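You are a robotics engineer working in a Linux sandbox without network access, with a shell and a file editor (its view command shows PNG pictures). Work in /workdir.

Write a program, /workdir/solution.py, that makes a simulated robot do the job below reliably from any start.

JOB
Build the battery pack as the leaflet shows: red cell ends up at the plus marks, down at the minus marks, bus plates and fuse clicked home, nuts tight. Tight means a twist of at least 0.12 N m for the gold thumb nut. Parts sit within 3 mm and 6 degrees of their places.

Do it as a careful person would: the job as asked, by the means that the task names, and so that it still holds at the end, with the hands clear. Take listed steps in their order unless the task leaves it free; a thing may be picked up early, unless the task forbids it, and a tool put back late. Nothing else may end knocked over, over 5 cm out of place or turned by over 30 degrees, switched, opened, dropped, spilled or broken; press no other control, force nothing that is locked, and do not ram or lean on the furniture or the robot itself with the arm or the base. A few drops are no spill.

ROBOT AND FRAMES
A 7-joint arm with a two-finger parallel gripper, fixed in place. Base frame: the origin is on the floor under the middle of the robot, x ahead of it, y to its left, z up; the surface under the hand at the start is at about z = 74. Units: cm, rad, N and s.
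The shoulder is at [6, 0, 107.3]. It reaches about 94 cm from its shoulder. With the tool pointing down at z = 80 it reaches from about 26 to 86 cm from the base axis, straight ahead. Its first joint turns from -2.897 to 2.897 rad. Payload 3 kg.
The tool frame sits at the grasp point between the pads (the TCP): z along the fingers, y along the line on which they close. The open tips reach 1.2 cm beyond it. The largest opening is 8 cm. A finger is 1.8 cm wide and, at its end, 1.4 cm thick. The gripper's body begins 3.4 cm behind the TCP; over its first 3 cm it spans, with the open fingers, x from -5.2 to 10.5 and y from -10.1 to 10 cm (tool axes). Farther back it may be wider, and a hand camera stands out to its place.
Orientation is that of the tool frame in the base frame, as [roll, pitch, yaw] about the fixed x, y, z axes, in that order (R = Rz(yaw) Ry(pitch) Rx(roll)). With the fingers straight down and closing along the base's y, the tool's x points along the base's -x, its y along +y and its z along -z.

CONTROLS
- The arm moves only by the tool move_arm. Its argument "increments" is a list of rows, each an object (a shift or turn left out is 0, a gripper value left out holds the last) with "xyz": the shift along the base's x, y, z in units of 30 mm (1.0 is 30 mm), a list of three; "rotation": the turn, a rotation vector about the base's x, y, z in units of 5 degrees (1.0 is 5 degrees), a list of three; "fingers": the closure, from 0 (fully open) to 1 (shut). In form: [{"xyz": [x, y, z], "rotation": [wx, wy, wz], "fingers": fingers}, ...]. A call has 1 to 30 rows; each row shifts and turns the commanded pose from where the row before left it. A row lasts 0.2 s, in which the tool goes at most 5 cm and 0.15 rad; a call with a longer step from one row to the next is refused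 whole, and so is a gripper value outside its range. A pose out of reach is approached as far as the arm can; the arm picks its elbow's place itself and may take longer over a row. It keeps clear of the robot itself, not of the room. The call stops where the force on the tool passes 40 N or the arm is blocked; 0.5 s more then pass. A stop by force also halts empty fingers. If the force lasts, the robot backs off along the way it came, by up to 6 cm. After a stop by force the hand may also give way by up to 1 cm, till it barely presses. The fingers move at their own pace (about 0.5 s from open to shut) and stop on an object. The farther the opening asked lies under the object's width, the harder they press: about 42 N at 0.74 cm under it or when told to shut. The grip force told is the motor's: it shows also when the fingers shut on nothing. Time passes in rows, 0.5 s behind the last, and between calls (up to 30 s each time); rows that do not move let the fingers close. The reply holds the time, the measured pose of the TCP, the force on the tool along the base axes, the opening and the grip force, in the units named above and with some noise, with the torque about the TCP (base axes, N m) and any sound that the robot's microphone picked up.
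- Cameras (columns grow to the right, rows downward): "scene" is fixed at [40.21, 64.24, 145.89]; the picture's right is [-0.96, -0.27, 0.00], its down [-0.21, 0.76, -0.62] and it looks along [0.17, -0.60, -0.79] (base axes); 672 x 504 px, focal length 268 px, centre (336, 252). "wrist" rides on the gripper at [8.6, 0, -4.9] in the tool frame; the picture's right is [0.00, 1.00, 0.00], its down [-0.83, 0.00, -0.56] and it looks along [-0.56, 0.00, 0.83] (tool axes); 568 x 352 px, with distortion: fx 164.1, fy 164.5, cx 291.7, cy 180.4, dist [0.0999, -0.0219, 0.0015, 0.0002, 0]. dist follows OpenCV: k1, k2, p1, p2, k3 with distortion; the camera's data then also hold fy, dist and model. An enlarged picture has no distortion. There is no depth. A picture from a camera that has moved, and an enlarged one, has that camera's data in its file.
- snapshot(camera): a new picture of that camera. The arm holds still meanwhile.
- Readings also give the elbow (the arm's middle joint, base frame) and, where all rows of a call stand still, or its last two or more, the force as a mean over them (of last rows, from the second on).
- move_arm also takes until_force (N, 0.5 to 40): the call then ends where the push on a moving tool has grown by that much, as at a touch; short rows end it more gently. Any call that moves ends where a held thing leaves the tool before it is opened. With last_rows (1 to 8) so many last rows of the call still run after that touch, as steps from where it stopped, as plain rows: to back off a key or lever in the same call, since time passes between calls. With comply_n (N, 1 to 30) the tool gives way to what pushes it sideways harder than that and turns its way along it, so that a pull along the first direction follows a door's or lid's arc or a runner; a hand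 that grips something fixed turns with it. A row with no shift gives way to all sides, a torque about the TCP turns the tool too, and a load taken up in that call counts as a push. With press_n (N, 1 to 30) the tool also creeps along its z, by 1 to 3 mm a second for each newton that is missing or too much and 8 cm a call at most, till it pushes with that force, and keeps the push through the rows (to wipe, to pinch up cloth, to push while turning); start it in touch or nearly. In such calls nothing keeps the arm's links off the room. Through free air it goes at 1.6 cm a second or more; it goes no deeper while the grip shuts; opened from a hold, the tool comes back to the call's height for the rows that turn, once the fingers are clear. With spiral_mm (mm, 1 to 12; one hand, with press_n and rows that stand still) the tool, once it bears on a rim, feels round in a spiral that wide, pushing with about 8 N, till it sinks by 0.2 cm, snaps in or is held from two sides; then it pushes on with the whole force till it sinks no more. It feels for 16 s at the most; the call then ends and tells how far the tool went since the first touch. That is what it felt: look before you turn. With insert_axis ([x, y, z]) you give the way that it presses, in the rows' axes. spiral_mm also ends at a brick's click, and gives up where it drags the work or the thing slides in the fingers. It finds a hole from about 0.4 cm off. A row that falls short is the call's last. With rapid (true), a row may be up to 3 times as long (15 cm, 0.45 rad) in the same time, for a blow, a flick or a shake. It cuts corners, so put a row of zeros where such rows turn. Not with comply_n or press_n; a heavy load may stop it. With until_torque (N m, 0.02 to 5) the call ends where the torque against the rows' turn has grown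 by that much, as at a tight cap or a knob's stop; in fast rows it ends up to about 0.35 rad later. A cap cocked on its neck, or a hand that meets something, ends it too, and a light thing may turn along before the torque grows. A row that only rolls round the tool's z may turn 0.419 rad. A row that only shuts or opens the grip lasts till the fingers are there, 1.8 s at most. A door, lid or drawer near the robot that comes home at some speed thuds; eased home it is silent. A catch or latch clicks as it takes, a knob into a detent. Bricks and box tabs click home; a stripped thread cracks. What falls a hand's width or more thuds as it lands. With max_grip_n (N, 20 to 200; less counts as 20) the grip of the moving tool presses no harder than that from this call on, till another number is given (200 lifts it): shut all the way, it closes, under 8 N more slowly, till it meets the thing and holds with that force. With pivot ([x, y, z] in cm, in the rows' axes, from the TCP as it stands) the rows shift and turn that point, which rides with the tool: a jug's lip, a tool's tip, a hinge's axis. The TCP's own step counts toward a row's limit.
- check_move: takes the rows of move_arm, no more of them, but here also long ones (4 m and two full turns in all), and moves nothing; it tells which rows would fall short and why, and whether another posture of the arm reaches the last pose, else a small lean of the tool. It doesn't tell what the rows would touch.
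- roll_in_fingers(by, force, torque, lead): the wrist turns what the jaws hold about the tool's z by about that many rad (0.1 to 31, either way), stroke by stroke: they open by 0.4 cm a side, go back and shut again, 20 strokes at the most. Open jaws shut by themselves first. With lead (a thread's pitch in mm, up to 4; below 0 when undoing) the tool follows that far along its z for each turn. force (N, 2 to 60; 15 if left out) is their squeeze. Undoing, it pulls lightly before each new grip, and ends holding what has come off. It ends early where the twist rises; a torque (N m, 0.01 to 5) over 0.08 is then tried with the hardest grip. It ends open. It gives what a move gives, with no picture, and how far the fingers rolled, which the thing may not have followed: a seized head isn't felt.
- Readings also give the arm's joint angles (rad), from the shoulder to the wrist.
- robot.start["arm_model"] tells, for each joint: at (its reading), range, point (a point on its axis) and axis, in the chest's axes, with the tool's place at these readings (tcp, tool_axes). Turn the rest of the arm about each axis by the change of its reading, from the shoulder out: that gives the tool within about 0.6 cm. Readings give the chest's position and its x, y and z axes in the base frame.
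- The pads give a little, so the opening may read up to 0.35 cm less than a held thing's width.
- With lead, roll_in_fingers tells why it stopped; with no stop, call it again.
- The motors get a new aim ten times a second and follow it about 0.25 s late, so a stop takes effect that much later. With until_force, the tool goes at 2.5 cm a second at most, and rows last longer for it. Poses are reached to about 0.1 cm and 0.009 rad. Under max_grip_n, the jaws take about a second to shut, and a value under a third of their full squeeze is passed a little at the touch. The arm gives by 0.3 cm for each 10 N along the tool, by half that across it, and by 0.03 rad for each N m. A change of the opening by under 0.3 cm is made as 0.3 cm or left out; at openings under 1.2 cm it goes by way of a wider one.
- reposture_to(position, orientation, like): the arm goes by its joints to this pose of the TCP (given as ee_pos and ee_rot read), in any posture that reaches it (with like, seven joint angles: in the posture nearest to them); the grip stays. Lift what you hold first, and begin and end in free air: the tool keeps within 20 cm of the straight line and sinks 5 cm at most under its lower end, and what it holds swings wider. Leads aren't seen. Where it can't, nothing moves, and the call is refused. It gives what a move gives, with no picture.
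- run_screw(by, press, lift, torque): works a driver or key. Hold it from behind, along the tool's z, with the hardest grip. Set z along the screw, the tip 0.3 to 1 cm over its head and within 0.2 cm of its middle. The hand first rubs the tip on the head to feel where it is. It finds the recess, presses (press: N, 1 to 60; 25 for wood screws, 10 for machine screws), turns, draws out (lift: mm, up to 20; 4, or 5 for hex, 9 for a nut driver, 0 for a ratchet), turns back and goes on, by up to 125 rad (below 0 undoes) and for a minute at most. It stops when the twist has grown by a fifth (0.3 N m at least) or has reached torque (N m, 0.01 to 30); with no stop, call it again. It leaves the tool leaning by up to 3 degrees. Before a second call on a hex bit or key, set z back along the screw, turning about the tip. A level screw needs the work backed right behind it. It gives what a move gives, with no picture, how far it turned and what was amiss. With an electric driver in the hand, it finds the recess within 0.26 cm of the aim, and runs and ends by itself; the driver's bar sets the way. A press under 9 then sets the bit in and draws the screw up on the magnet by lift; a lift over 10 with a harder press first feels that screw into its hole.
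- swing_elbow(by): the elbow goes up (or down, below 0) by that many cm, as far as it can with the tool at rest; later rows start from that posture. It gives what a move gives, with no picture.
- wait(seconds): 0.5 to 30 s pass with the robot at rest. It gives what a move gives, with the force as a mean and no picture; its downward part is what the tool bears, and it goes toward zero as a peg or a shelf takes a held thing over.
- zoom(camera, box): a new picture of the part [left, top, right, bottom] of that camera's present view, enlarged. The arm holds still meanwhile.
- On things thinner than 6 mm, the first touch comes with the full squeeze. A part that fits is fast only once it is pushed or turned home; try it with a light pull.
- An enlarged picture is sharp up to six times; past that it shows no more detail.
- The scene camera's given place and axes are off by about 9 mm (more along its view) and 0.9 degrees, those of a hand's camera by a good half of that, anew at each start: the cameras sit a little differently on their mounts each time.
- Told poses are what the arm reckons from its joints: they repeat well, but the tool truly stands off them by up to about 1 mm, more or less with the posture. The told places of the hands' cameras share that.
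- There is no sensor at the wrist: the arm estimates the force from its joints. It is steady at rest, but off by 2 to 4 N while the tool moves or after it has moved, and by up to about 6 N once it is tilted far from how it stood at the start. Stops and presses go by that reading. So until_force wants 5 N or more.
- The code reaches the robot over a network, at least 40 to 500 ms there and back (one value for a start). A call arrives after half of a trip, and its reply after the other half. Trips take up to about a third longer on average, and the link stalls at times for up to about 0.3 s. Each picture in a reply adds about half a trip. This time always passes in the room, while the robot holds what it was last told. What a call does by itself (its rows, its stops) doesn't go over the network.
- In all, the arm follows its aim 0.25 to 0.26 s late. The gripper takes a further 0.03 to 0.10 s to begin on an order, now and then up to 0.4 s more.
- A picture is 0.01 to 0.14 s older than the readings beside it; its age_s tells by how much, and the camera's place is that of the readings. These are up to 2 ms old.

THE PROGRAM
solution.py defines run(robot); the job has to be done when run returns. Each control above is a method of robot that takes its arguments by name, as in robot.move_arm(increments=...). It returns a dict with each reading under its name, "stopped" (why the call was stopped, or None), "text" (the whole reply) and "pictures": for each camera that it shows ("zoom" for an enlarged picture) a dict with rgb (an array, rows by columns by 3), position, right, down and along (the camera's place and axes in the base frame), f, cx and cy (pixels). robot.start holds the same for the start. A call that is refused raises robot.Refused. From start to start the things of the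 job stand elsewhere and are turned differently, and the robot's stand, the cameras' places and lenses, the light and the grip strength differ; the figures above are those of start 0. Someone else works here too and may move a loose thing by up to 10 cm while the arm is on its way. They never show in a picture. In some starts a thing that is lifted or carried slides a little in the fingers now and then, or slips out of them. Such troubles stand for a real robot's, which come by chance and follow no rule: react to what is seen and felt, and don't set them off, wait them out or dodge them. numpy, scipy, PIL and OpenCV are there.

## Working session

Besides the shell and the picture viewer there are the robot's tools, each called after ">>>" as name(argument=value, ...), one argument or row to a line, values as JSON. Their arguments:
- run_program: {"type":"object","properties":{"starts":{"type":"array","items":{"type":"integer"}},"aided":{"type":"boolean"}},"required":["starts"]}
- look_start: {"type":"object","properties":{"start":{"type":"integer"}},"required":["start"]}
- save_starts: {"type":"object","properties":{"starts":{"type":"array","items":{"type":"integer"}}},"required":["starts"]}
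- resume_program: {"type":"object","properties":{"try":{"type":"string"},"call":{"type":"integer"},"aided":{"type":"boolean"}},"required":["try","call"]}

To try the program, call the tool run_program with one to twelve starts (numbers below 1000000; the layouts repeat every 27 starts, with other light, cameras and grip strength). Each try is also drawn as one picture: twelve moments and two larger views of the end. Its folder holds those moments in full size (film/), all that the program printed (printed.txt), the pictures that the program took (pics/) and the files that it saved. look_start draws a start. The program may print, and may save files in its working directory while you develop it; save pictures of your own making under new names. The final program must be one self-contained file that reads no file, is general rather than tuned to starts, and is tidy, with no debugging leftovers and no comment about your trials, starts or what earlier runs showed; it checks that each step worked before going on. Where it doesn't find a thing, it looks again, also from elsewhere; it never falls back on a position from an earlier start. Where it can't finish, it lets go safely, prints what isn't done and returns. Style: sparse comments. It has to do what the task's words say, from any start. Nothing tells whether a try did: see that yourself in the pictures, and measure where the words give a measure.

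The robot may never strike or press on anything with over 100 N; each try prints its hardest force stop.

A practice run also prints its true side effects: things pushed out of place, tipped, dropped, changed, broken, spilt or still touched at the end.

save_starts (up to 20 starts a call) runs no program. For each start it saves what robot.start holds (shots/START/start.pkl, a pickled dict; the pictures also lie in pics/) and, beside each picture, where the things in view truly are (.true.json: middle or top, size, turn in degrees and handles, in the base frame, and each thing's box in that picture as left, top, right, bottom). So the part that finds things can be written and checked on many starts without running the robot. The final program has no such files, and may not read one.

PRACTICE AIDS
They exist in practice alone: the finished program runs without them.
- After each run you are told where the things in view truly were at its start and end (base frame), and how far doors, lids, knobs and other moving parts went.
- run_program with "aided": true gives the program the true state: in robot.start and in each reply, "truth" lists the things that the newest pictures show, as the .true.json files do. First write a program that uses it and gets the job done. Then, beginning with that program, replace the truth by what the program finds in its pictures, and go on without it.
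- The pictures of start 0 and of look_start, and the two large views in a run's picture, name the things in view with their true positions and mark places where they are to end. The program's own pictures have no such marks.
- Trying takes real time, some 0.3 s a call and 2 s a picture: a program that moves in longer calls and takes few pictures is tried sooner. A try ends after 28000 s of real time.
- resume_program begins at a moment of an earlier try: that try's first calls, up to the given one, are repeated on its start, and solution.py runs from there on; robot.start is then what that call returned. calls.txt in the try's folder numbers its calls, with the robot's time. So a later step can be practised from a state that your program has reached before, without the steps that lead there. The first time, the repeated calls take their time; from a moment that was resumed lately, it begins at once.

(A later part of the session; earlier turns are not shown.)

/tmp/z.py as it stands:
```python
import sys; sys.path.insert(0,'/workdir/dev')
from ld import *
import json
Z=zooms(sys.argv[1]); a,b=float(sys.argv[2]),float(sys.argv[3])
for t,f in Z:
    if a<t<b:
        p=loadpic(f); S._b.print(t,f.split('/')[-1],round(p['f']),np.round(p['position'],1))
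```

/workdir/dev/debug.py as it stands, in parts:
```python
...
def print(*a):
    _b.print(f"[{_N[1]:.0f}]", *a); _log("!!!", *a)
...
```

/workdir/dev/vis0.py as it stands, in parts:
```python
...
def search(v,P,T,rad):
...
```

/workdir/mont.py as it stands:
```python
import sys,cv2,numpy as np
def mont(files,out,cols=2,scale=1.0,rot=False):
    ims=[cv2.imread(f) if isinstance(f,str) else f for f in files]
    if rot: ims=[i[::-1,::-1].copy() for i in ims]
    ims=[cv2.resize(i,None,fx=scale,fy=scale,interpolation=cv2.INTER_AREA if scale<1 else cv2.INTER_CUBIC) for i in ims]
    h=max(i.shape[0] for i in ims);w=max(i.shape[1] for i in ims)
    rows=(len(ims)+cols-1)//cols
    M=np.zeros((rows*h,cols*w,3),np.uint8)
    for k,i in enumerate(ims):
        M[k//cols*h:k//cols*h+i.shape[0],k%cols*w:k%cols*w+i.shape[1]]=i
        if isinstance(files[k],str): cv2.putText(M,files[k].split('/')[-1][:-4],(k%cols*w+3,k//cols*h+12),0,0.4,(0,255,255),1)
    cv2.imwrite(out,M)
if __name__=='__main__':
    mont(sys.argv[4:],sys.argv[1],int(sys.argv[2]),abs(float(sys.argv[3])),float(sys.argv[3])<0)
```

View /tmp/m.png

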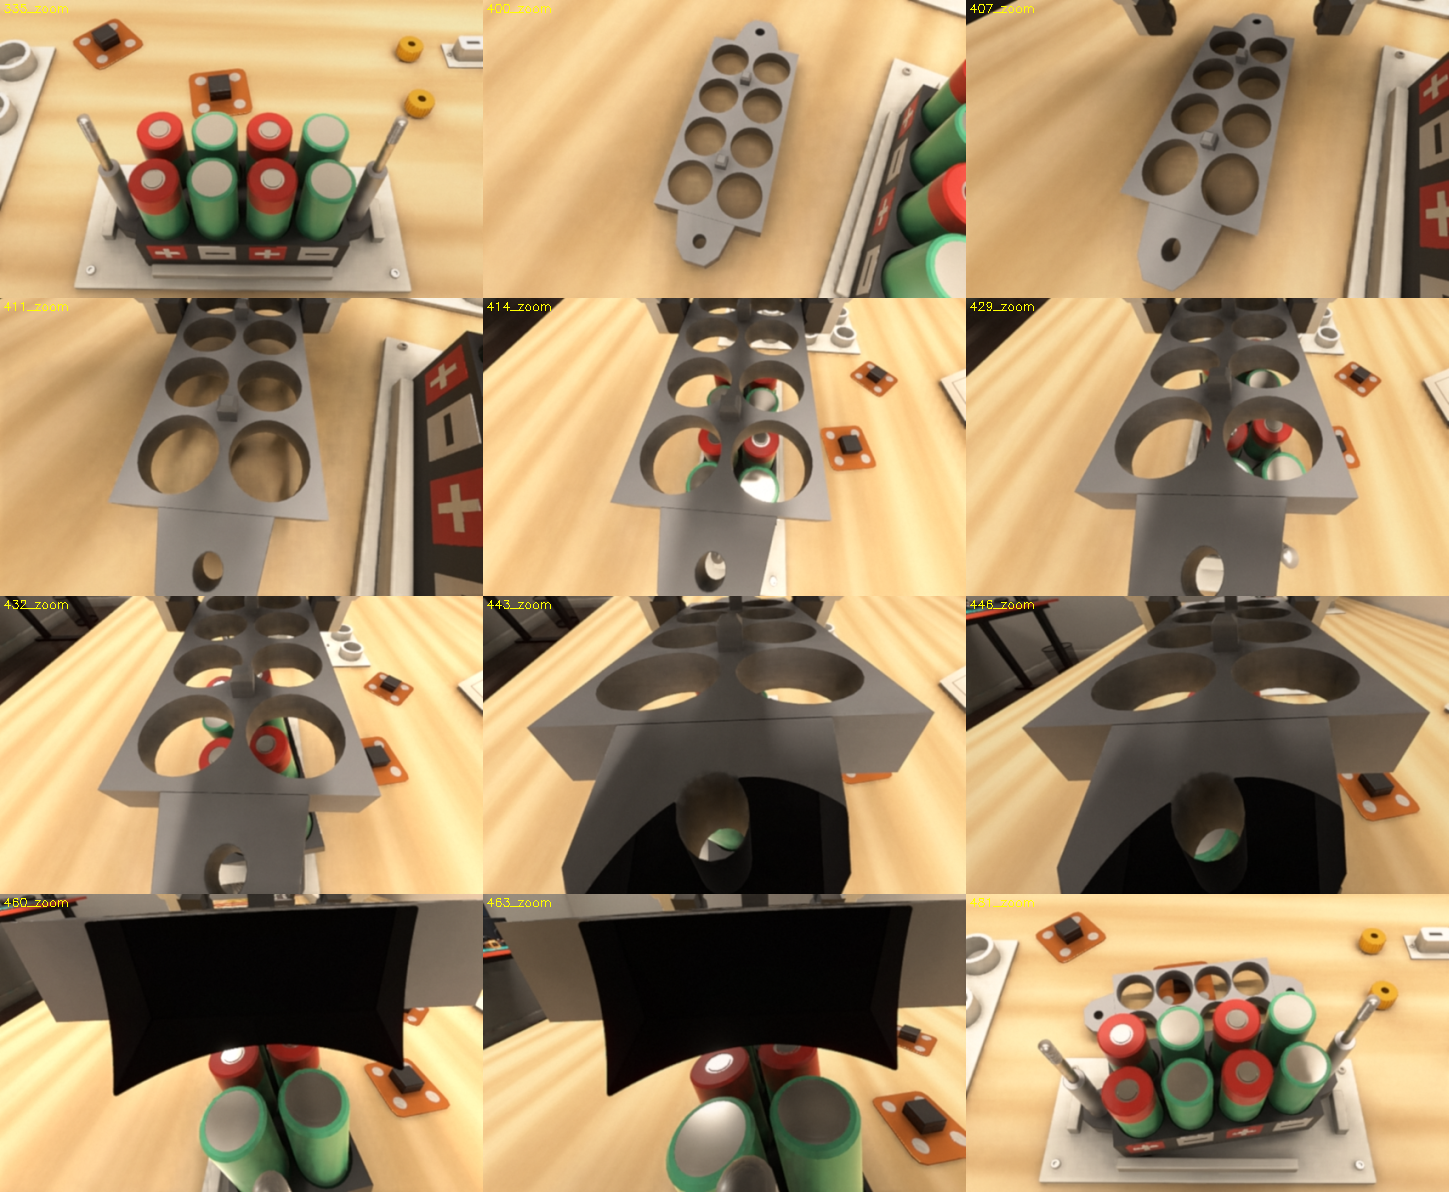

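```bash
cd /workdir; cat runs/030_start26/printed.txt | head -20; grep -n roll_in runs/030_start26/calls.txt; python3 /tmp/z.py 030_start26 1000 1800 | awk '$3!=276' | head -70
```

```text
red-up cell at (1.25, -1.25): the part left the fingers
red-down cell at (-1.25, 1.25): the part left the fingers
spacer: the spacer is no longer where it was seen
nut 2: no way to take hold of a nut
nut 2: can't make out the nut in the fingers
nut 2: the nut is no longer where it was seen
nut 2: the nut is no longer where it was seen
nut 2: the nut is no longer where it was seen
nut 2: the nut is no longer where it was seen
nut 2: no way to take hold of a nut
nut 2: no way to take hold of a nut
nut 2: the nut is no longer where it was seen
Not done: nut 2; fuse
701:701 986.4 s roll_in_fingers
702:702 1053.8 s roll_in_fingers
703:703 1114.1 s roll_in_fingers
704:704 1145.6 s roll_in_fingers
1152.7 765_zoom.png 495 [31.  48.1 98. ]
1201.6 811_zoom.png 817 [53.8 50.  86. ]
1206.3 817_zoom.png 824 [55.6 53.1 79.1]
1210.7 821_zoom.png 828 [55.7 53.1 79.5]
1215.5 824_zoom.png 835 [44.4 41.1 87. ]
1237.1 839_zoom.png 835 [44.7 41.3 86.9]
1249.4 847_zoom.png 491 [30.9 48.  97.9]
1253.7 851_zoom.png 358 [39.1 45.1 98. ]
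1259.3 855_zoom.png 358 [27.9 56.3 97.8]
1330.7 917_zoom.png 830 [46.3 43.2 99.2]
1380.2 963_zoom.png 817 [44.7 42.8 99.2]
1497.2 1066_zoom.png 827 [42.1 42.5 99.1]
1565.3 1130_zoom.png 828 [42.9 42.6 99.2]
1790.0 1331_zoom.png 828 [46.2 43.  99.2]
```

View /workdir/runs/030_start26/film.png

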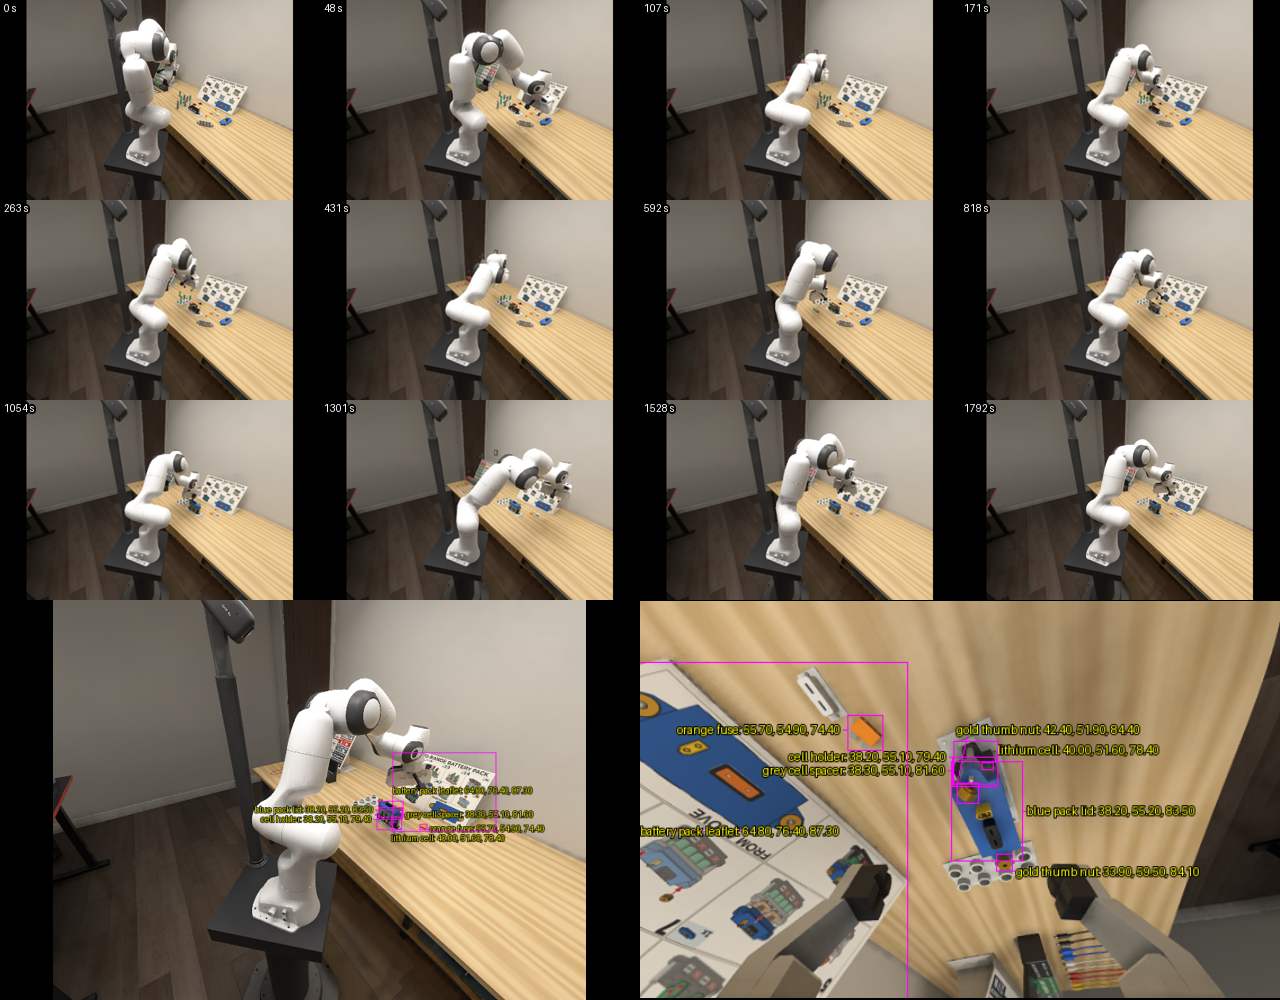

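```bash
cd /workdir; P=runs/030_start26/pics; python3 mont.py /tmp/m.png 3 -0.85 $P/{765,811,817,821,824,839,847,851,917,963,1066,1331}_zoom.png; awk '$2>1150 && $2<1262' runs/030_start26/calls.txt | tr '\n' ';'
```

```text
709 1152.6 s move_arm;710 1152.7 s zoom;711 1154.1 s move_arm;712 1154.9 s move_arm;713 1155.7 s move_arm;714 1155.7 s check_move;715 1159.5 s move_arm;716 1159.5 s zoom;717 1159.7 s check_move;718 1162.3 s move_arm;719 1162.3 s zoom;720 1162.5 s check_move;721 1165.0 s move_arm;722 1165.1 s zoom;723 1165.2 s check_move;724 1167.8 s move_arm;725 1167.9 s zoom;726 1168.0 s check_move;727 1170.2 s move_arm;728 1170.2 s zoom;729 1170.4 s check_move;730 1172.9 s move_arm;731 1173.0 s zoom;732 1173.1 s check_move;733 1175.7 s move_arm;734 1175.7 s zoom;735 1175.9 s check_move;736 1178.5 s move_arm;737 1178.5 s zoom;738 1178.6 s check_move;739 1181.0 s move_arm;740 1181.0 s zoom;741 1181.2 s check_move;742 1183.8 s move_arm;743 1183.8 s zoom;744 1184.0 s check_move;745 1186.5 s move_arm;746 1186.6 s zoom;747 1186.7 s check_move;748 1189.3 s move_arm;749 1189.3 s zoom;750 1195.7 s check_move;751 1195.7 s check_move;752 1196.5 s move_arm;753 1196.6 s check_move;754 1201.6 s move_arm;755 1201.6 s zoom;756 1202.4 s check_move;757 1202.5 s check_move;758 1203.6 s move_arm;759 1203.7 s check_move;760 1206.2 s move_arm;761 1206.3 s zoom;762 1207.9 s move_arm;763 1208.9 s move_arm;764 1210.7 s move_arm;765 1210.7 s zoom;766 1211.1 s check_move;767 1215.5 s move_arm;768 1215.5 s zoom;769 1217.0 s move_arm;770 1218.1 s move_arm;771 1218.9 s move_arm;772 1219.6 s move_arm;773 1220.4 s move_arm;774 1221.2 s move_arm;775 1221.9 s move_arm;776 1222.7 s move_arm;777 1224.2 s move_arm;778 1234.2 s move_arm;779 1235.8 s move_arm;780 1235.8 s check_move;781 1237.0 s move_arm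;782 1237.1 s zoom;783 1238.6 s move_arm;784 1241.3 s move_arm;785 1242.2 s move_arm;786 1244.0 s move_arm;787 1245.1 s move_arm;788 1245.2 s check_move;789 1249.4 s move_arm;790 1249.4 s zoom;791 1250.4 s move_arm;792 1250.4 s check_move;793 1253.6 s move_arm;794 1253.7 s zoom;795 1254.6 s move_arm;796 1254.7 s check_move;797 1259.2 s move_arm;798 1259.3 s zoom;799 1260.2 s move_arm;800 1260.3 s check_move;
```

View /tmp/m.png

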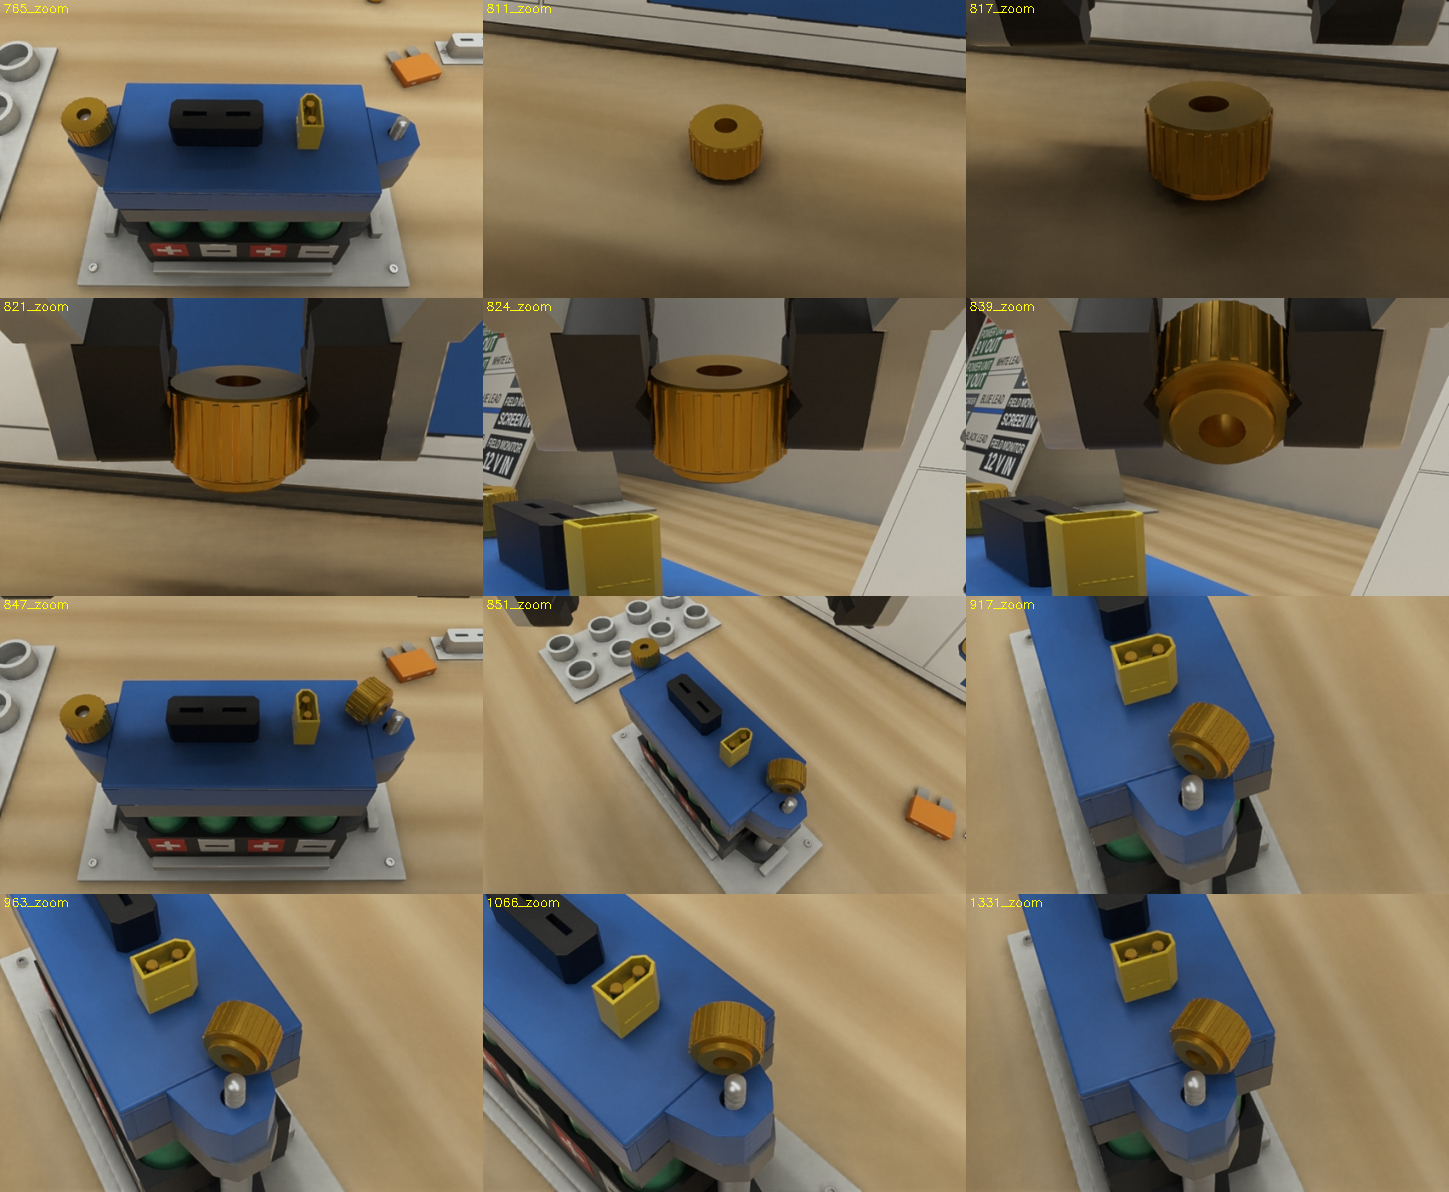

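>>> run_program(
  starts=[21,26,24],
)

```text
start 21: the program ran to its end; ended at 1381 s after 660 calls; force stops 0; side effects: none; picture: runs/031_start21/film.png
truly, at the start (base frame, cm): lithium cell middle [17.7, 65.1, 77.9], turned 135.0 degrees; lithium cell middle [27.2, 61.7, 77.5], turned -112.0 degrees; lithium cell middle [21.1, 68.4, 77.9], turned 135.0 degrees; lithium cell middle [21.1, 61.7, 77.9], turned 135.0 degrees; lithium cell middle [27.9, 75.2, 77.9], turned 135.0 degrees; lithium cell middle [27.9, 68.4, 77.9], turned 135.0 degrees; lithium cell middle [24.5, 71.8, 77.9], turned 135.0 degrees; lithium cell middle [31.3, 71.8, 77.9], turned 135.0 degrees; grey cell spacer middle [20.8, 46.5, 75.0], turned -34.0 degrees; blue pack lid middle [52.9, 37.0, 75.7], turned 125.0 degrees; copper bus plate middle [37.5, 69.7, 74.6], turned -2.0 degrees; copper bus plate middle [40.4, 59.9, 74.6], turned 54.0 degrees; gold thumb nut middle [49.2, 49.3, 74.6], turned -52.0 degrees; gold thumb nut middle [53.1, 52.7, 74.6], turned -174.0 degrees; orange fuse middle [63.7, 48.1, 74.4], turned -50.0 degrees
truly, at the end (base frame, cm): lithium cell middle [34.7, 49.8, 78.4], turned 82.0 degrees; lithium cell middle [31.1, 53.3, 78.4], turned 113.0 degrees; lithium cell middle [36.5, 48.0, 78.4], turned 145.0 degrees; lithium cell middle [32.9, 51.5, 78.4], turned 120.0 degrees; grey cell spacer middle [34.7, 51.5, 81.6], turned -45.0 degrees; blue pack lid middle [34.6, 51.5, 83.5], turned -45.0 degrees; gold thumb nut middle [30.3, 56.0, 84.1], turned -36.0 degrees; gold thumb nut middle [39.0, 47.2, 84.1], turned 157.0 degrees; orange fuse middle [33.9, 52.3, 85.3], turned -45.0 degrees; cell holder middle [34.7, 51.6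, 79.4], turned -45.0 degrees; battery pack leaflet middle [64.4, 66.9, 87.3], turned -45.0 degrees
[532] spacer: the part left the fingers
[1380] The pack is built.

start 26: the program ran to its end; ended at 2034 s after 1509 calls; force stops 0; side effects: none; picture: runs/031_start26/film.png
truly, at the start (base frame, cm): lithium cell middle [21.6, 56.4, 77.5], turned -170.0 degrees; lithium cell middle [29.3, 63.0, 77.5], turned -123.0 degrees; lithium cell middle [24.6, 72.0, 77.9], turned 135.0 degrees; lithium cell middle [24.6, 65.2, 77.9], turned 135.0 degrees; lithium cell middle [22.7, 83.9, 77.5], turned -90.0 degrees; lithium cell middle [31.4, 72.0, 77.9], turned 135.0 degrees; lithium cell middle [28.0, 75.4, 77.9], turned 135.0 degrees; lithium cell middle [34.8, 75.4, 77.9], turned 135.0 degrees; grey cell spacer middle [46.7, 36.9, 75.0], turned 172.0 degrees; blue pack lid middle [65.8, 43.7, 75.7], turned -136.0 degrees; copper bus plate middle [46.2, 71.0, 74.6], turned -62.0 degrees; copper bus plate middle [39.8, 67.9, 74.6], turned -58.0 degrees; gold thumb nut middle [49.3, 48.2, 74.6], turned -157.0 degrees; gold thumb nut middle [60.7, 61.6, 74.6], turned -166.0 degrees; orange fuse middle [55.7, 54.9, 74.4], turned -27.0 degrees; cell holder middle [38.2, 55.2, 79.4], turned -45.0 degrees
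truly, at the end (base frame, cm): lithium cell middle [34.7, 56.9, 78.4], turned 146.0 degrees; lithium cell middle [36.4, 58.7, 78.4], turned 102.0 degrees; lithium cell middle [40.1, 51.6, 78.4], turned -95.0 degrees; grey cell spacer middle [38.3, 55.1, 81.6], turned -45.0 degrees; blue pack lid middle [38.2, 55.1, 83.5], turned -45.0 degrees; orange fuse middle [55.7, 54.9, 74.4], turned -27.0 degrees; black lead plug middle [-4.0, 89.8, 74.5], turned -45.0 degrees
[389] red-down cell at (3.75, -1.25): the part left the fingers
[591] spacer: the part left the fingers
[717] bus plate 1: the bus plate is no longer where it was seen
[1157] nut 2: no way to take hold of a nut
[1240] nut 2: can't make out the nut in the fingers
[1373] nut 2: no nut in sight
[1474] nut 2: no nut in sight
[1582] nut 2: no nut in sight
[1703] nut 2: no nut in sight
[1806] nut 2: no nut in sight
[1906] nut 2: no nut in sight
[2026] nut 2: no nut in sight
[2034] Not done: nut 2; fuse

start 24: the program ran to its end; ended at 1190 s after 650 calls; force stops 0; side effects: none; picture: runs/031_start24/film.png
truly, at the start (base frame, cm): lithium cell middle [18.4, 50.2, 77.5], turned -123.0 degrees; lithium cell middle [30.7, 44.3, 77.5], turned 86.0 degrees; lithium cell middle [24.6, 64.9, 77.9], turned 135.0 degrees; lithium cell middle [24.6, 58.1, 77.9], turned 135.0 degrees; lithium cell middle [20.0, 74.3, 77.5], turned -8.0 degrees; lithium cell middle [31.4, 64.9, 77.9], turned 135.0 degrees; lithium cell middle [28.0, 68.3, 77.9], turned 135.0 degrees; lithium cell middle [34.8, 68.3, 77.9], turned 135.0 degrees; grey cell spacer middle [30.6, 30.7, 75.0], turned 105.0 degrees; blue pack lid middle [58.0, 37.4, 75.7], turned -46.0 degrees; copper bus plate middle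 [38.1, 61.1, 74.6], turned -172.0 degrees; copper bus plate middle [43.9, 56.3, 74.6], turned -36.0 degrees; gold thumb nut middle [52.4, 51.3, 74.6], turned -61.0 degrees; gold thumb nut middle [53.8, 59.8, 74.6], turned -75.0 degrees; orange fuse middle [67.7, 42.8, 74.4], turned 113.0 degrees; cell holder middle [38.2, 48.1, 79.4], turned -45.0 degrees
truly, at the end (base frame, cm): lithium cell middle [38.2, 46.3, 78.4], turned -39.0 degrees; lithium cell middle [34.7, 49.9, 78.4], turned 112.0 degrees; lithium cell middle [39.9, 44.5, 78.4], turned 137.0 degrees; lithium cell middle [36.5, 48.1, 78.4], turned 126.0 degrees; grey cell spacer middle [38.2, 48.0, 81.6], turned 134.0 degrees; blue pack lid middle [38.3, 48.0, 83.5], turned -46.0 degrees; gold thumb nut middle [33.9, 52.5, 84.1], turned -85.0 degrees; gold thumb nut middle [42.5, 43.6, 84.1], turned -96.0 degrees; orange fuse middle [37.5, 48.8, 85.3], turned -46.0 degrees; cell holder middle [38.2, 48.1, 79.4], turned -46.0 degrees; battery pack leaflet middle [65.3, 67.8, 87.3], turned -47.0 degrees
[553] lid: the part left the fingers
[1190] The pack is built.
```

```bash
cd /workdir; sed -n '/slot 13/,$p' runs/031_start26/log.txt | cut -c1-260 | head -50; echo; sed -n '/slot 14/,$p' runs/031_start24/log.txt | cut -c1-220
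```

```text
[1157] slot 13 nut 2 [0.8, 0.4, 0.2, 1.9, -0.1, 0.8, 0.3] t 1156.9
!!! nut 2: no way to take hold of a nut
[1194] survey d095 holder [38.16, 55.14, 74.03] yaw -44.9 tilt 0.0 mount [-0.1, 0.5, 0.34] ['jig', 'tray', 'fuse stand', 'leaflet'] ['fuse[55.6, 54.8, 74.5]t90', 'nut[60.6, 61.6, 74.6]t0']
[1205] relook d096 nut [60.62, 61.63, 74.03] yaw -5.9 tilt 0.0 d [0.05, 0.08, 0.0] sup 0.89 col 1.06
[1205] plan cost 1.3/2.6 w 1.64 open 2.9 [60.6, 61.6, 75.6] turn 12 lean -20 -> [42.6, 50.8, 85.6] turn 57 lean -20
[1210] near d097 nut [60.66, 61.76, 74.03] yaw -5.9 tilt 0.0 d [0.04, 0.13, 0.0] sup 0.88 col 1.00
[1214] held d098 d [0.36, -0.28, -0.11] [0.0, 14.7, 0.1] sup 0.71
[1219] held d099 d [-0.05, -0.06, 0.0] [0.0, -1.9, 0.0] sup 0.63
   [1226] z 86.16 w 1.65 F [0.1, -3.0, 2.6] ['touch']
[1226] blocked 0.88
   [1237] z 85.1 w 1.6 F [-0.2, -0.8, 3.2] ['the tool went since the first touch: [-0.47, 0.52, -1.03]', 'stopped in row 3: it sank and bears again, or is held from two sides; the commanded pose is now the measured one']
[1240] held d100 d [0.83, 0.33, -1.39] [0.0, -34.0, 0.0] sup 0.45
!!! nut 2: can't make out the nut in the fingers
   [1244] z 85.84 w 1.55 F [-0.2, -1.2, 3.8] ['touch']
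[1252] pack d [0.0, -0.01, 0.0] -0.15 sup 0.89
[1252] part d101 [-0.09, 0.04, -0.33] sup 0.34 tilt 8.8 False
[1256] pack d [-0.01, 0.01, 0.0] -0.03 sup 0.88
[1256] part d102 [-0.11, -0.25, -0.54] sup 0.56 tilt 24.4 False
[1262] pack d [0.04, 0.01, 0.0] -0.07 sup 0.91
[1262] part d103 [-0.33, -0.18, -0.34] sup 0.45 tilt 33.2 True
[1314] survey d104 holder [38.2, 55.12, 74.03] yaw -45.2 tilt 0.0 mount [-0.1, 0.5, 0.34] ['jig', 'tray', 'fuse stand', 'leaflet'] ['fuse[55.6, 54.8, 74.5]t90']
[1373] survey d105 holder [38.2, 55.12, 74.03] yaw -45.2 tilt 0.0 mount [-0.1, 0.5, 0.34] ['jig', 'tray', 'fuse stand', 'leaflet'] ['fuse[55.6, 54.8, 74.5]t90']
!!! nut 2: no nut in sight
[1417] survey d106 holder [38.2, 55.12, 74.03] yaw -45.2 tilt 0.0 mount [-0.1, 0.5, 0.34] ['jig', 'tray', 'fuse stand', 'leaflet'] ['fuse[55.6, 54.8, 74.5]t90']
[1474] survey d107 holder [38.2, 55.12, 74.03] yaw -45.2 tilt 0.0 mount [-0.1, 0.5, 0.34] ['jig', 'tray', 'fuse stand', 'leaflet'] ['fuse[55.6, 54.8, 74.5]t90']
!!! nut 2: no nut in sight
   [1485] z 102.88 w 7.97 F [1.0, 0.6, 1.4] ['out of reach, approached as far as the arm can: row 3 (row 3: the arm is stretched; short by 1.1 cm and 0.0 rad)']
   [ reposture [1.602, -0.3, 0.066, 2.372, 0.023, 1.068, -0.019] lowest elbow 108.79
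[1524] survey d108 holder [38.2, 55.12, 74.03] yaw -45.2 tilt 0.0 mount [-0.1, 0.5, 0.34] ['jig', 'tray', 'fuse stand', 'leaflet'] ['fuse[55.6, 54.8, 74.5]t90']
[1582] survey d109 holder [38.2, 55.12, 74.03] yaw -45.2 tilt 0.0 mount [-0.1, 0.5, 0.34] ['jig', 'tray', 'fuse stand', 'leaflet'] ['fuse[55.6, 54.8, 74.5]t90']
!!! nut 2: no nut in sight
[1644] survey d110 holder [38.2, 55.12, 74.03] yaw -45.2 tilt 0.0 mount [-0.1, 0.5, 0.34] ['jig', 'tray', 'fuse stand', 'leaflet'] ['fuse[55.6, 54.8, 74.5]t90']
[1703] survey d111 holder [38.2, 55.12, 74.03] yaw -45.2 tilt 0.0 mount [-0.1, 0.5, 0.34] ['jig', 'tray', 'fuse stand', 'leaflet'] ['fuse[55.6, 54.8, 74.5]t90']
!!! nut 2: no nut in sight
[1748] survey d112 holder [38.2, 55.12, 74.03] yaw -45.2 tilt 0.0 mount [-0.1, 0.5, 0.34] ['jig', 'tray', 'fuse stand', 'leaflet'] ['fuse[55.6, 54.8, 74.5]t90']
[1806] survey d113 holder [38.2, 55.12, 74.03] yaw -45.2 tilt 0.0 mount [-0.1, 0.5, 0.34] ['jig', 'tray', 'fuse stand', 'leaflet'] ['fuse[55.6, 54.8, 74.5]t90']
!!! nut 2: no nut in sight
[1850] survey d114 holder [38.2, 55.12, 74.03] yaw -45.2 tilt 0.0 mount [-0.1, 0.5, 0.34] ['jig', 'tray', 'fuse stand', 'leaflet'] ['fuse[55.6, 54.8, 74.5]t90']
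[1906] survey d115 holder [38.2, 55.12, 74.03] yaw -45.2 tilt 0.0 mount [-0.1, 0.5, 0.34] ['jig', 'tray', 'fuse stand', 'leaflet'] ['fuse[55.6, 54.8, 74.5]t90']
!!! nut 2: no nut in sight
[1967] survey d116 holder [38.2, 55.12, 74.03] yaw -45.2 tilt 0.0 mount [-0.1, 0.5, 0.34] ['jig', 'tray', 'fuse stand', 'leaflet'] ['fuse[55.6, 54.8, 74.5]t90']
[2026] survey d117 holder [38.2, 55.12, 74.03] yaw -45.2 tilt 0.0 mount [-0.1, 0.5, 0.34] ['jig', 'tray', 'fuse stand', 'leaflet'] ['fuse[55.6, 54.8, 74.5]t90']
!!! nut 2: no nut in sight
!!! Not done: nut 2; fuse

[1092] slot 14 fuse [1.0, 0.2, -0.0, 2.2, 0.0, 0.8, 0.2] t 1092.3
[1098] relook d079 fuse [67.28, 42.64, 74.47] yaw 22.6 tilt 90.0 d [0.0, 0.11, 0.0] sup 0.76 col 1.15
[1098] plan cost 12.4/27.8 w 2.86 open 4.2 [68.5, 43.2, 75.5] turn -12 lean 10 -> [24.6, 79.0, 75.5] turn 147 lean 10
[1103] near d080 fuse [67.29, 42.67, 74.47] yaw 23.1 tilt 90.0 d [0.02, 0.03, 0.0] sup 0.81 col 1.00
[1107] held d081 d [-0.13, 0.04, -0.02] [-0.0, -0.0, 0.0] sup 0.74
[1118] held d082 d [0.09, -0.06, 0.02] [0.1, 0.0, -0.6] sup 0.71
   [1126] z 75.56 w 2.83 F [-1.8, -0.4, 1.5] ['touch']
[1129] near d083 fuse [25.59, 80.03, 74.47] yaw -136.6 tilt 90.0 d [-0.02, 0.06, 0.0] sup 0.73 col 1.00
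[1137] relook d084 fuse [25.56, 80.04, 74.47] yaw -136.1 tilt 90.0 d [-0.04, 0.07, 0.0] sup 0.78 col 0.97
[1137] plan cost 3.8/6.2 w 2.86 open 4.2 [24.3, 78.9, 75.6] turn 147 lean 47 -> [38.3, 49.6, 87.1] turn 167 lean -43
[1146] near d085 fuse [25.55, 79.97, 74.47] yaw -136.8 tilt 90.0 d [-0.01, -0.07, 0.0] sup 0.88 col 1.00
[1150] held d086 d [-0.02, -0.04, -0.02] [-0.2, -0.0, 0.2] sup 0.99
[1156] held d087 d [-0.03, -0.02, -0.03] [-0.1, 0.0, 0.1] sup 0.72
[1160] in 0.66
[1172] pack d [0.02, -0.05, 0.0] 0.13 sup 0.87
[1172] part d088 [-0.0, 0.0, 0.72] sup 0.94 tilt 0.3 True
   [1186] z 88.15 w 0.0 F [-1.6, -2.1, 5.9] ['heard: snap', 'touch']
[1186] pressed home -0.03
[1190] pack d [-0.01, 0.02, 0.0] 0.04 sup 0.88
[1190] part d089 [-0.0, -0.01, 0.09] sup 0.96 tilt 0.5 True
!!! The pack is built.
```

```bash
cd /workdir; cat > dev/ins.py <<'E'
import glob,re,sys,collections
rows=collections.defaultdict(list)
for f in sorted(glob.glob('/workdir/runs/*/log.txt')):
    run=f.split('/')[-2]
    if int(run[:3])<int(sys.argv[1]): continue
    slot=None;cur=None
    for l in open(f):
        m=re.search(r'\] slot \d+ (.*?) \[',l)
        if m: slot=re.sub(r' (at.*|\d)$','',m.group(1)).split()[-1]
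        m=re.search(r'plan cost (\S+) w (\S+) open \S+ \[.*?\] turn \S+ lean (\S+) -> \[.*, (\S+)\] turn \S+ lean (\S+)',l)
        if m and slot:
            cur=dict(run=run,cost=m.group(1),w=m.group(2),lean=int(m.group(5)),z=float(m.group(4)),ev=[]); 
            if cur['z']>79: rows[slot].append(cur)
        if cur:
            m=re.search(r'\] (blocked|in) (\S+)',l)
            if m: cur['ev'].append(m.group(1)[0]+m.group(2))
            if l.startswith('!!!') and 'built' not in l: cur['ev'].append('!'+l.split(':')[-1].strip()[:25]); cur=None
for s,R in rows.items():
    R=[r for r in R if any(e[0] in 'bi' for e in r['ev'])]
    print('==',s,len(R))
    by=collections.defaultdict(lambda:[0,0,0])
    for r in R:
        k=(r['w'],int(round(r['lean']/10)*10)); b=sum(e[0]=='b' for e in r['ev'])
        by[k][0]+=1; by[k][1]+=b>0; by[k][2]+= b>1 or not any(e[0]=='i' for e in r['ev'])
    for k in sorted(by): print('  ',k,'n,blocked,failed',by[k])
    for r in R:
        if any(e[0]=='b' for e in r['ev']) and s!='cell': print('     ',r['run'],r['cost'],r['w'],r['lean'],r['ev'])
E
python3 dev/ins.py 14
```

```text
== cell 304
   ('2.08', -30) n,blocked,failed [11, 0, 0]
   ('2.08', -20) n,blocked,failed [10, 0, 0]
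   ('2.08', -10) n,blocked,failed [18, 0, 0]
   ('2.08', 0) n,blocked,failed [238, 0, 0]
   ('2.08', 10) n,blocked,failed [19, 0, 0]
   ('2.08', 20) n,blocked,failed [1, 0, 0]
   ('2.08', 30) n,blocked,failed [7, 0, 0]
== spacer 38
   ('5.27', -10) n,blocked,failed [1, 0, 0]
   ('5.27', 0) n,blocked,failed [27, 3, 0]
   ('5.27', 10) n,blocked,failed [10, 1, 0]
      016_start0 0.1/0.8 5.27 0 ['b2.57', 'i0.06']
      019_start36 0.2/0.9 5.27 0 ['b2.44', 'i-0.0']
      022_start57 1.2/1.9 5.27 0 ['b2.53', 'i0.05']
      022_start65 0.7/1.6 5.27 10 ['b2.51', 'i0.15']
== plate 73
   ('1.48', -20) n,blocked,failed [3, 0, 0]
   ('1.48', -10) n,blocked,failed [5, 1, 0]
   ('1.48', 0) n,blocked,failed [44, 2, 0]
   ('1.48', 10) n,blocked,failed [5, 1, 0]
   ('1.48', 20) n,blocked,failed [16, 2, 0]
      016_start0 0.8/1.9 1.48 10 ['b0.35', 'i0.3']
      016_start5 1.2/2.1 1.48 -10 ['b0.64', 'i0.18']
      017_start10 0.4/1.1 1.48 0 ['b0.66', 'i0.15']
      019_start33 1.2/2.4 1.48 20 ['b0.71', 'i0.26']
      028_start18 0.9/2.1 1.48 20 ['b0.31', 'i0.28']
      031_start21 1.1/1.8 1.48 0 ['b0.31', 'i0.29']
== lid 35
   ('5.27', 0) n,blocked,failed [28, 5, 1]
   ('5.8', 0) n,blocked,failed [7, 1, 0]
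      017_start10 0.1/1.0 5.27 0 ['b0.53', 'b1.28', 'i0.02']
      017_start29 2.5/3.0 5.8 0 ['b2.65', 'i0.06']
      017_start6 0.7/1.4 5.27 0 ['b2.61', 'i0.03']
      022_start65 0.2/0.9 5.27 0 ['b1.26', 'i-0.04']
      029_start18 0.2/0.9 5.27 0 ['b1.33', 'i0.01']
      031_start21 0.3/1.0 5.27 0 ['b1.34', 'i0.03']
== nut 72
   ('1.64', -40) n,blocked,failed [1, 0, 0]
   ('1.64', -30) n,blocked,failed [2, 1, 0]
   ('1.64', -20) n,blocked,failed [7, 3, 1]
   ('1.64', -10) n,blocked,failed [8, 1, 0]
   ('1.64', 0) n,blocked,failed [54, 3, 0]
      016_start5 0.8/1.4 1.64 0 ['b0.92', 'i0.32']
      017_start10 0.8/1.7 1.64 -10 ['b0.97', 'i0.39']
      018_start12 3.8/5.0 1.64 -20 ['b0.85', 'i0.24']
      019_start62 1.0/2.3 1.64 -20 ['b0.96', 'i0.42']
      020_start28 2.1/3.7 1.64 -29 ['b0.96', 'i0.44']
      020_start37 0.9/1.5 1.64 0 ['b0.92', 'i0.31']
      031_start26 0.2/0.8 1.64 0 ['b0.96', 'i0.31', '!no way to take hold of a ']
      031_start26 1.3/2.6 1.64 -20 ['b0.88', "!can't make out the nut in"]
== fuse 36
   ('2.86', -60) n,blocked,failed [6, 3, 0]
   ('2.86', -50) n,blocked,failed [8, 4, 0]
   ('2.86', -40) n,blocked,failed [21, 8, 0]
   ('2.86', 0) n,blocked,failed [1, 0, 0]
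      016_start0 2.6/5.3 2.86 -60 ['b1.2', 'i0.65']
      016_start5 2.6/4.8 2.86 -42 ['b0.94', 'i0.52']
      017_start6 3.6/7.3 2.86 -38 ['b1.26', 'i0.66']
      017_start8 2.2/8.3 2.86 -50 ['b1.24', 'i0.49']
      018_start11 2.2/4.8 2.86 -50 ['b1.23', 'i0.52']
      018_start12 3.3/7.0 2.86 -50 ['b1.1', 'i0.38']
      018_start40 3.5/6.2 2.86 -38 ['b1.28', 'i0.55']
      019_start33 2.4/7.2 2.86 -43 ['b1.21', 'i0.51']
      019_start36 4.5/7.0 2.86 -43 ['b1.26', 'i0.16', '!it is not in its place']
      019_start36 7.5/9.4 2.86 -38 ['b1.16', 'i-0.29', '!it is not in its place']
      019_start62 7.4/12.5 2.86 -43 ['b1.2', 'i0.4']
      020_start32 2.5/4.9 2.86 -43 ['b1.23', 'i0.51']
      020_start34 2.2/4.8 2.86 -50 ['b1.21', 'i0.47']
      020_start38 2.0/4.8 2.86 -60 ['b1.26', 'i0.51']
      025_start54 1.9/4.8 2.86 -60 ['b1.25', 'i0.49', '!!!! []']
```

```bash
cd /workdir; python3 mont.py /tmp/m.png 3 0.85 runs/031_start26/d{097,098,099,100,101,102}_*.jpg; sed -n '/slot 12/,/slot 13/p' runs/031_start26/log.txt | cut -c1-200; grep survey runs/031_start26/log.txt | head -4 | cut -c1-600
```

```text
[899] slot 12 nut 1 [0.6, 0.4, 0.4, 1.9, -0.2, 0.8, 0.4] t 898.8
[906] relook d090 nut [49.22, 48.24, 74.03] yaw 0.7 tilt 0.0 d [-0.03, 0.1, 0.0] sup 0.97 col 1.06
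[906] plan cost 0.2/0.8 w 1.64 open 2.9 [49.2, 48.2, 75.4] turn 72 lean -0 -> [33.7, 59.5, 85.4] turn 25 lean -0
[911] near d091 nut [49.19, 48.31, 74.03] yaw 0.7 tilt 0.0 d [-0.03, 0.07, 0.0] sup 0.94 col 1.00
[915] held d092 d [0.0, 0.09, -0.04] [-0.0, 0.2, 0.0] sup 0.92
[920] held d093 d [-0.0, -0.01, 0.01] [0.0, -0.0, 0.0] sup 0.87
   [924] z 85.92 w 1.64 F [1.5, 0.9, 1.8] ['touch']
[924] blocked 0.96
   [941] z 85.27 w 1.55 F [0.3, -4.2, 9.9] ['the tool went since the first touch: [-0.02, 0.18, -0.63]']
[941] in 0.31
   [1010] z 85.13 w 2.57 F [0.8, 1.8, 3.0] ['fingers rolled: 21.468', 'strokes: 8']
   [1078] z 85.02 w 2.57 F [0.5, 0.7, 1.2] ['fingers rolled: 18.85', 'strokes: 7']
   [1151] z 84.93 w 2.56 F [0.5, 0.7, 1.2] ['fingers rolled: 13.456', 'strokes: 8', 'stopped: the twist at the wrist rose to the torque asked for']
[1151] tight 0.13
[1157] pack d [0.06, -0.01, 0.0] -0.33 sup 0.90
[1157] part d094 [-0.0, -0.01, 0.03] sup 0.97 tilt 0.2 True
[1157] slot 13 nut 2 [0.8, 0.4, 0.2, 1.9, -0.1, 0.8, 0.3] t 1156.9
[78] survey d001 holder [38.09, 55.14, 74.03] yaw -45.0 tilt 0.0 mount [-0.1, 0.5, 0.34] ['jig', 'leaflet', 'tray', 'fuse stand'] ['cell[29.3, 63.0, 77.5]t0', 'cell[22.6, 83.9, 77.5]t0', 'cell[21.5, 56.4, 77.5]t0', 'cell[24.5, 65.2, 77.9]t180', 'cell[34.7, 75.3, 77.9]t180', 'cell[24.5, 72.0, 77.9]t180', 'cell[31.3, 72.0, 77.9]t0', 'cell[27.9, 75.3, 77.9]t180', 'lid[65.7, 43.6, 75.7]t0', 'bus plate[39.6, 67.9, 74.6]t0', 'bus plate[46.1, 70.9, 74.6]t0', 'fuse[55.6, 54.8, 74.5]t90', 'spacer[46.6, 36.8, 75.0]t0', 'nut[49.2, 48.1, 74.6]t0', 'nut[60.6, 61.6, 74.6]t0']
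[440] survey d043 holder [38.13, 55.13, 74.03] yaw -44.7 tilt 0.0 mount [-0.1, 0.5, 0.34] ['jig', 'tray', 'fuse stand', 'leaflet'] ['cell[42.3, 69.7, 75.8]t80', 'lid[65.7, 43.6, 75.7]t0', 'fuse[55.6, 54.8, 74.5]t90', 'bus plate[46.4, 71.1, 74.6]t0', 'bus plate[39.6, 67.9, 74.6]t0', 'spacer[46.6, 36.8, 75.0]t0', 'nut[49.2, 48.1, 74.6]t0', 'nut[60.6, 61.5, 74.9]t90']
[644] survey d065 holder [38.14, 55.14, 74.03] yaw -44.7 tilt 0.0 mount [-0.1, 0.5, 0.34] ['jig', 'tray', 'fuse stand', 'leaflet'] ['lid[65.7, 43.6, 75.7]t0', 'bus plate[39.6, 67.9, 74.6]t0', 'bus plate[46.4, 71.1, 74.6]t0', 'fuse[55.6, 54.8, 74.5]t90', 'spacer[46.3, 36.2, 75.0]t0', 'nut[49.2, 48.1, 74.6]t0', 'nut[60.6, 61.5, 74.6]t0']
[758] survey d074 holder [38.14, 55.19, 74.03] yaw -44.6 tilt 0.0 mount [-0.1, 0.5, 0.34] ['jig', 'tray', 'fuse stand', 'leaflet'] ['lid[65.7, 43.6, 75.7]t0', 'bus plate[46.7, 63.6, 74.6]t0', 'bus plate[46.4, 71.1, 74.6]t0', 'fuse[55.6, 54.8, 74.5]t90', 'nut[49.2, 48.1, 74.6]t0', 'nut[60.3, 61.4, 74.6]t65']
```

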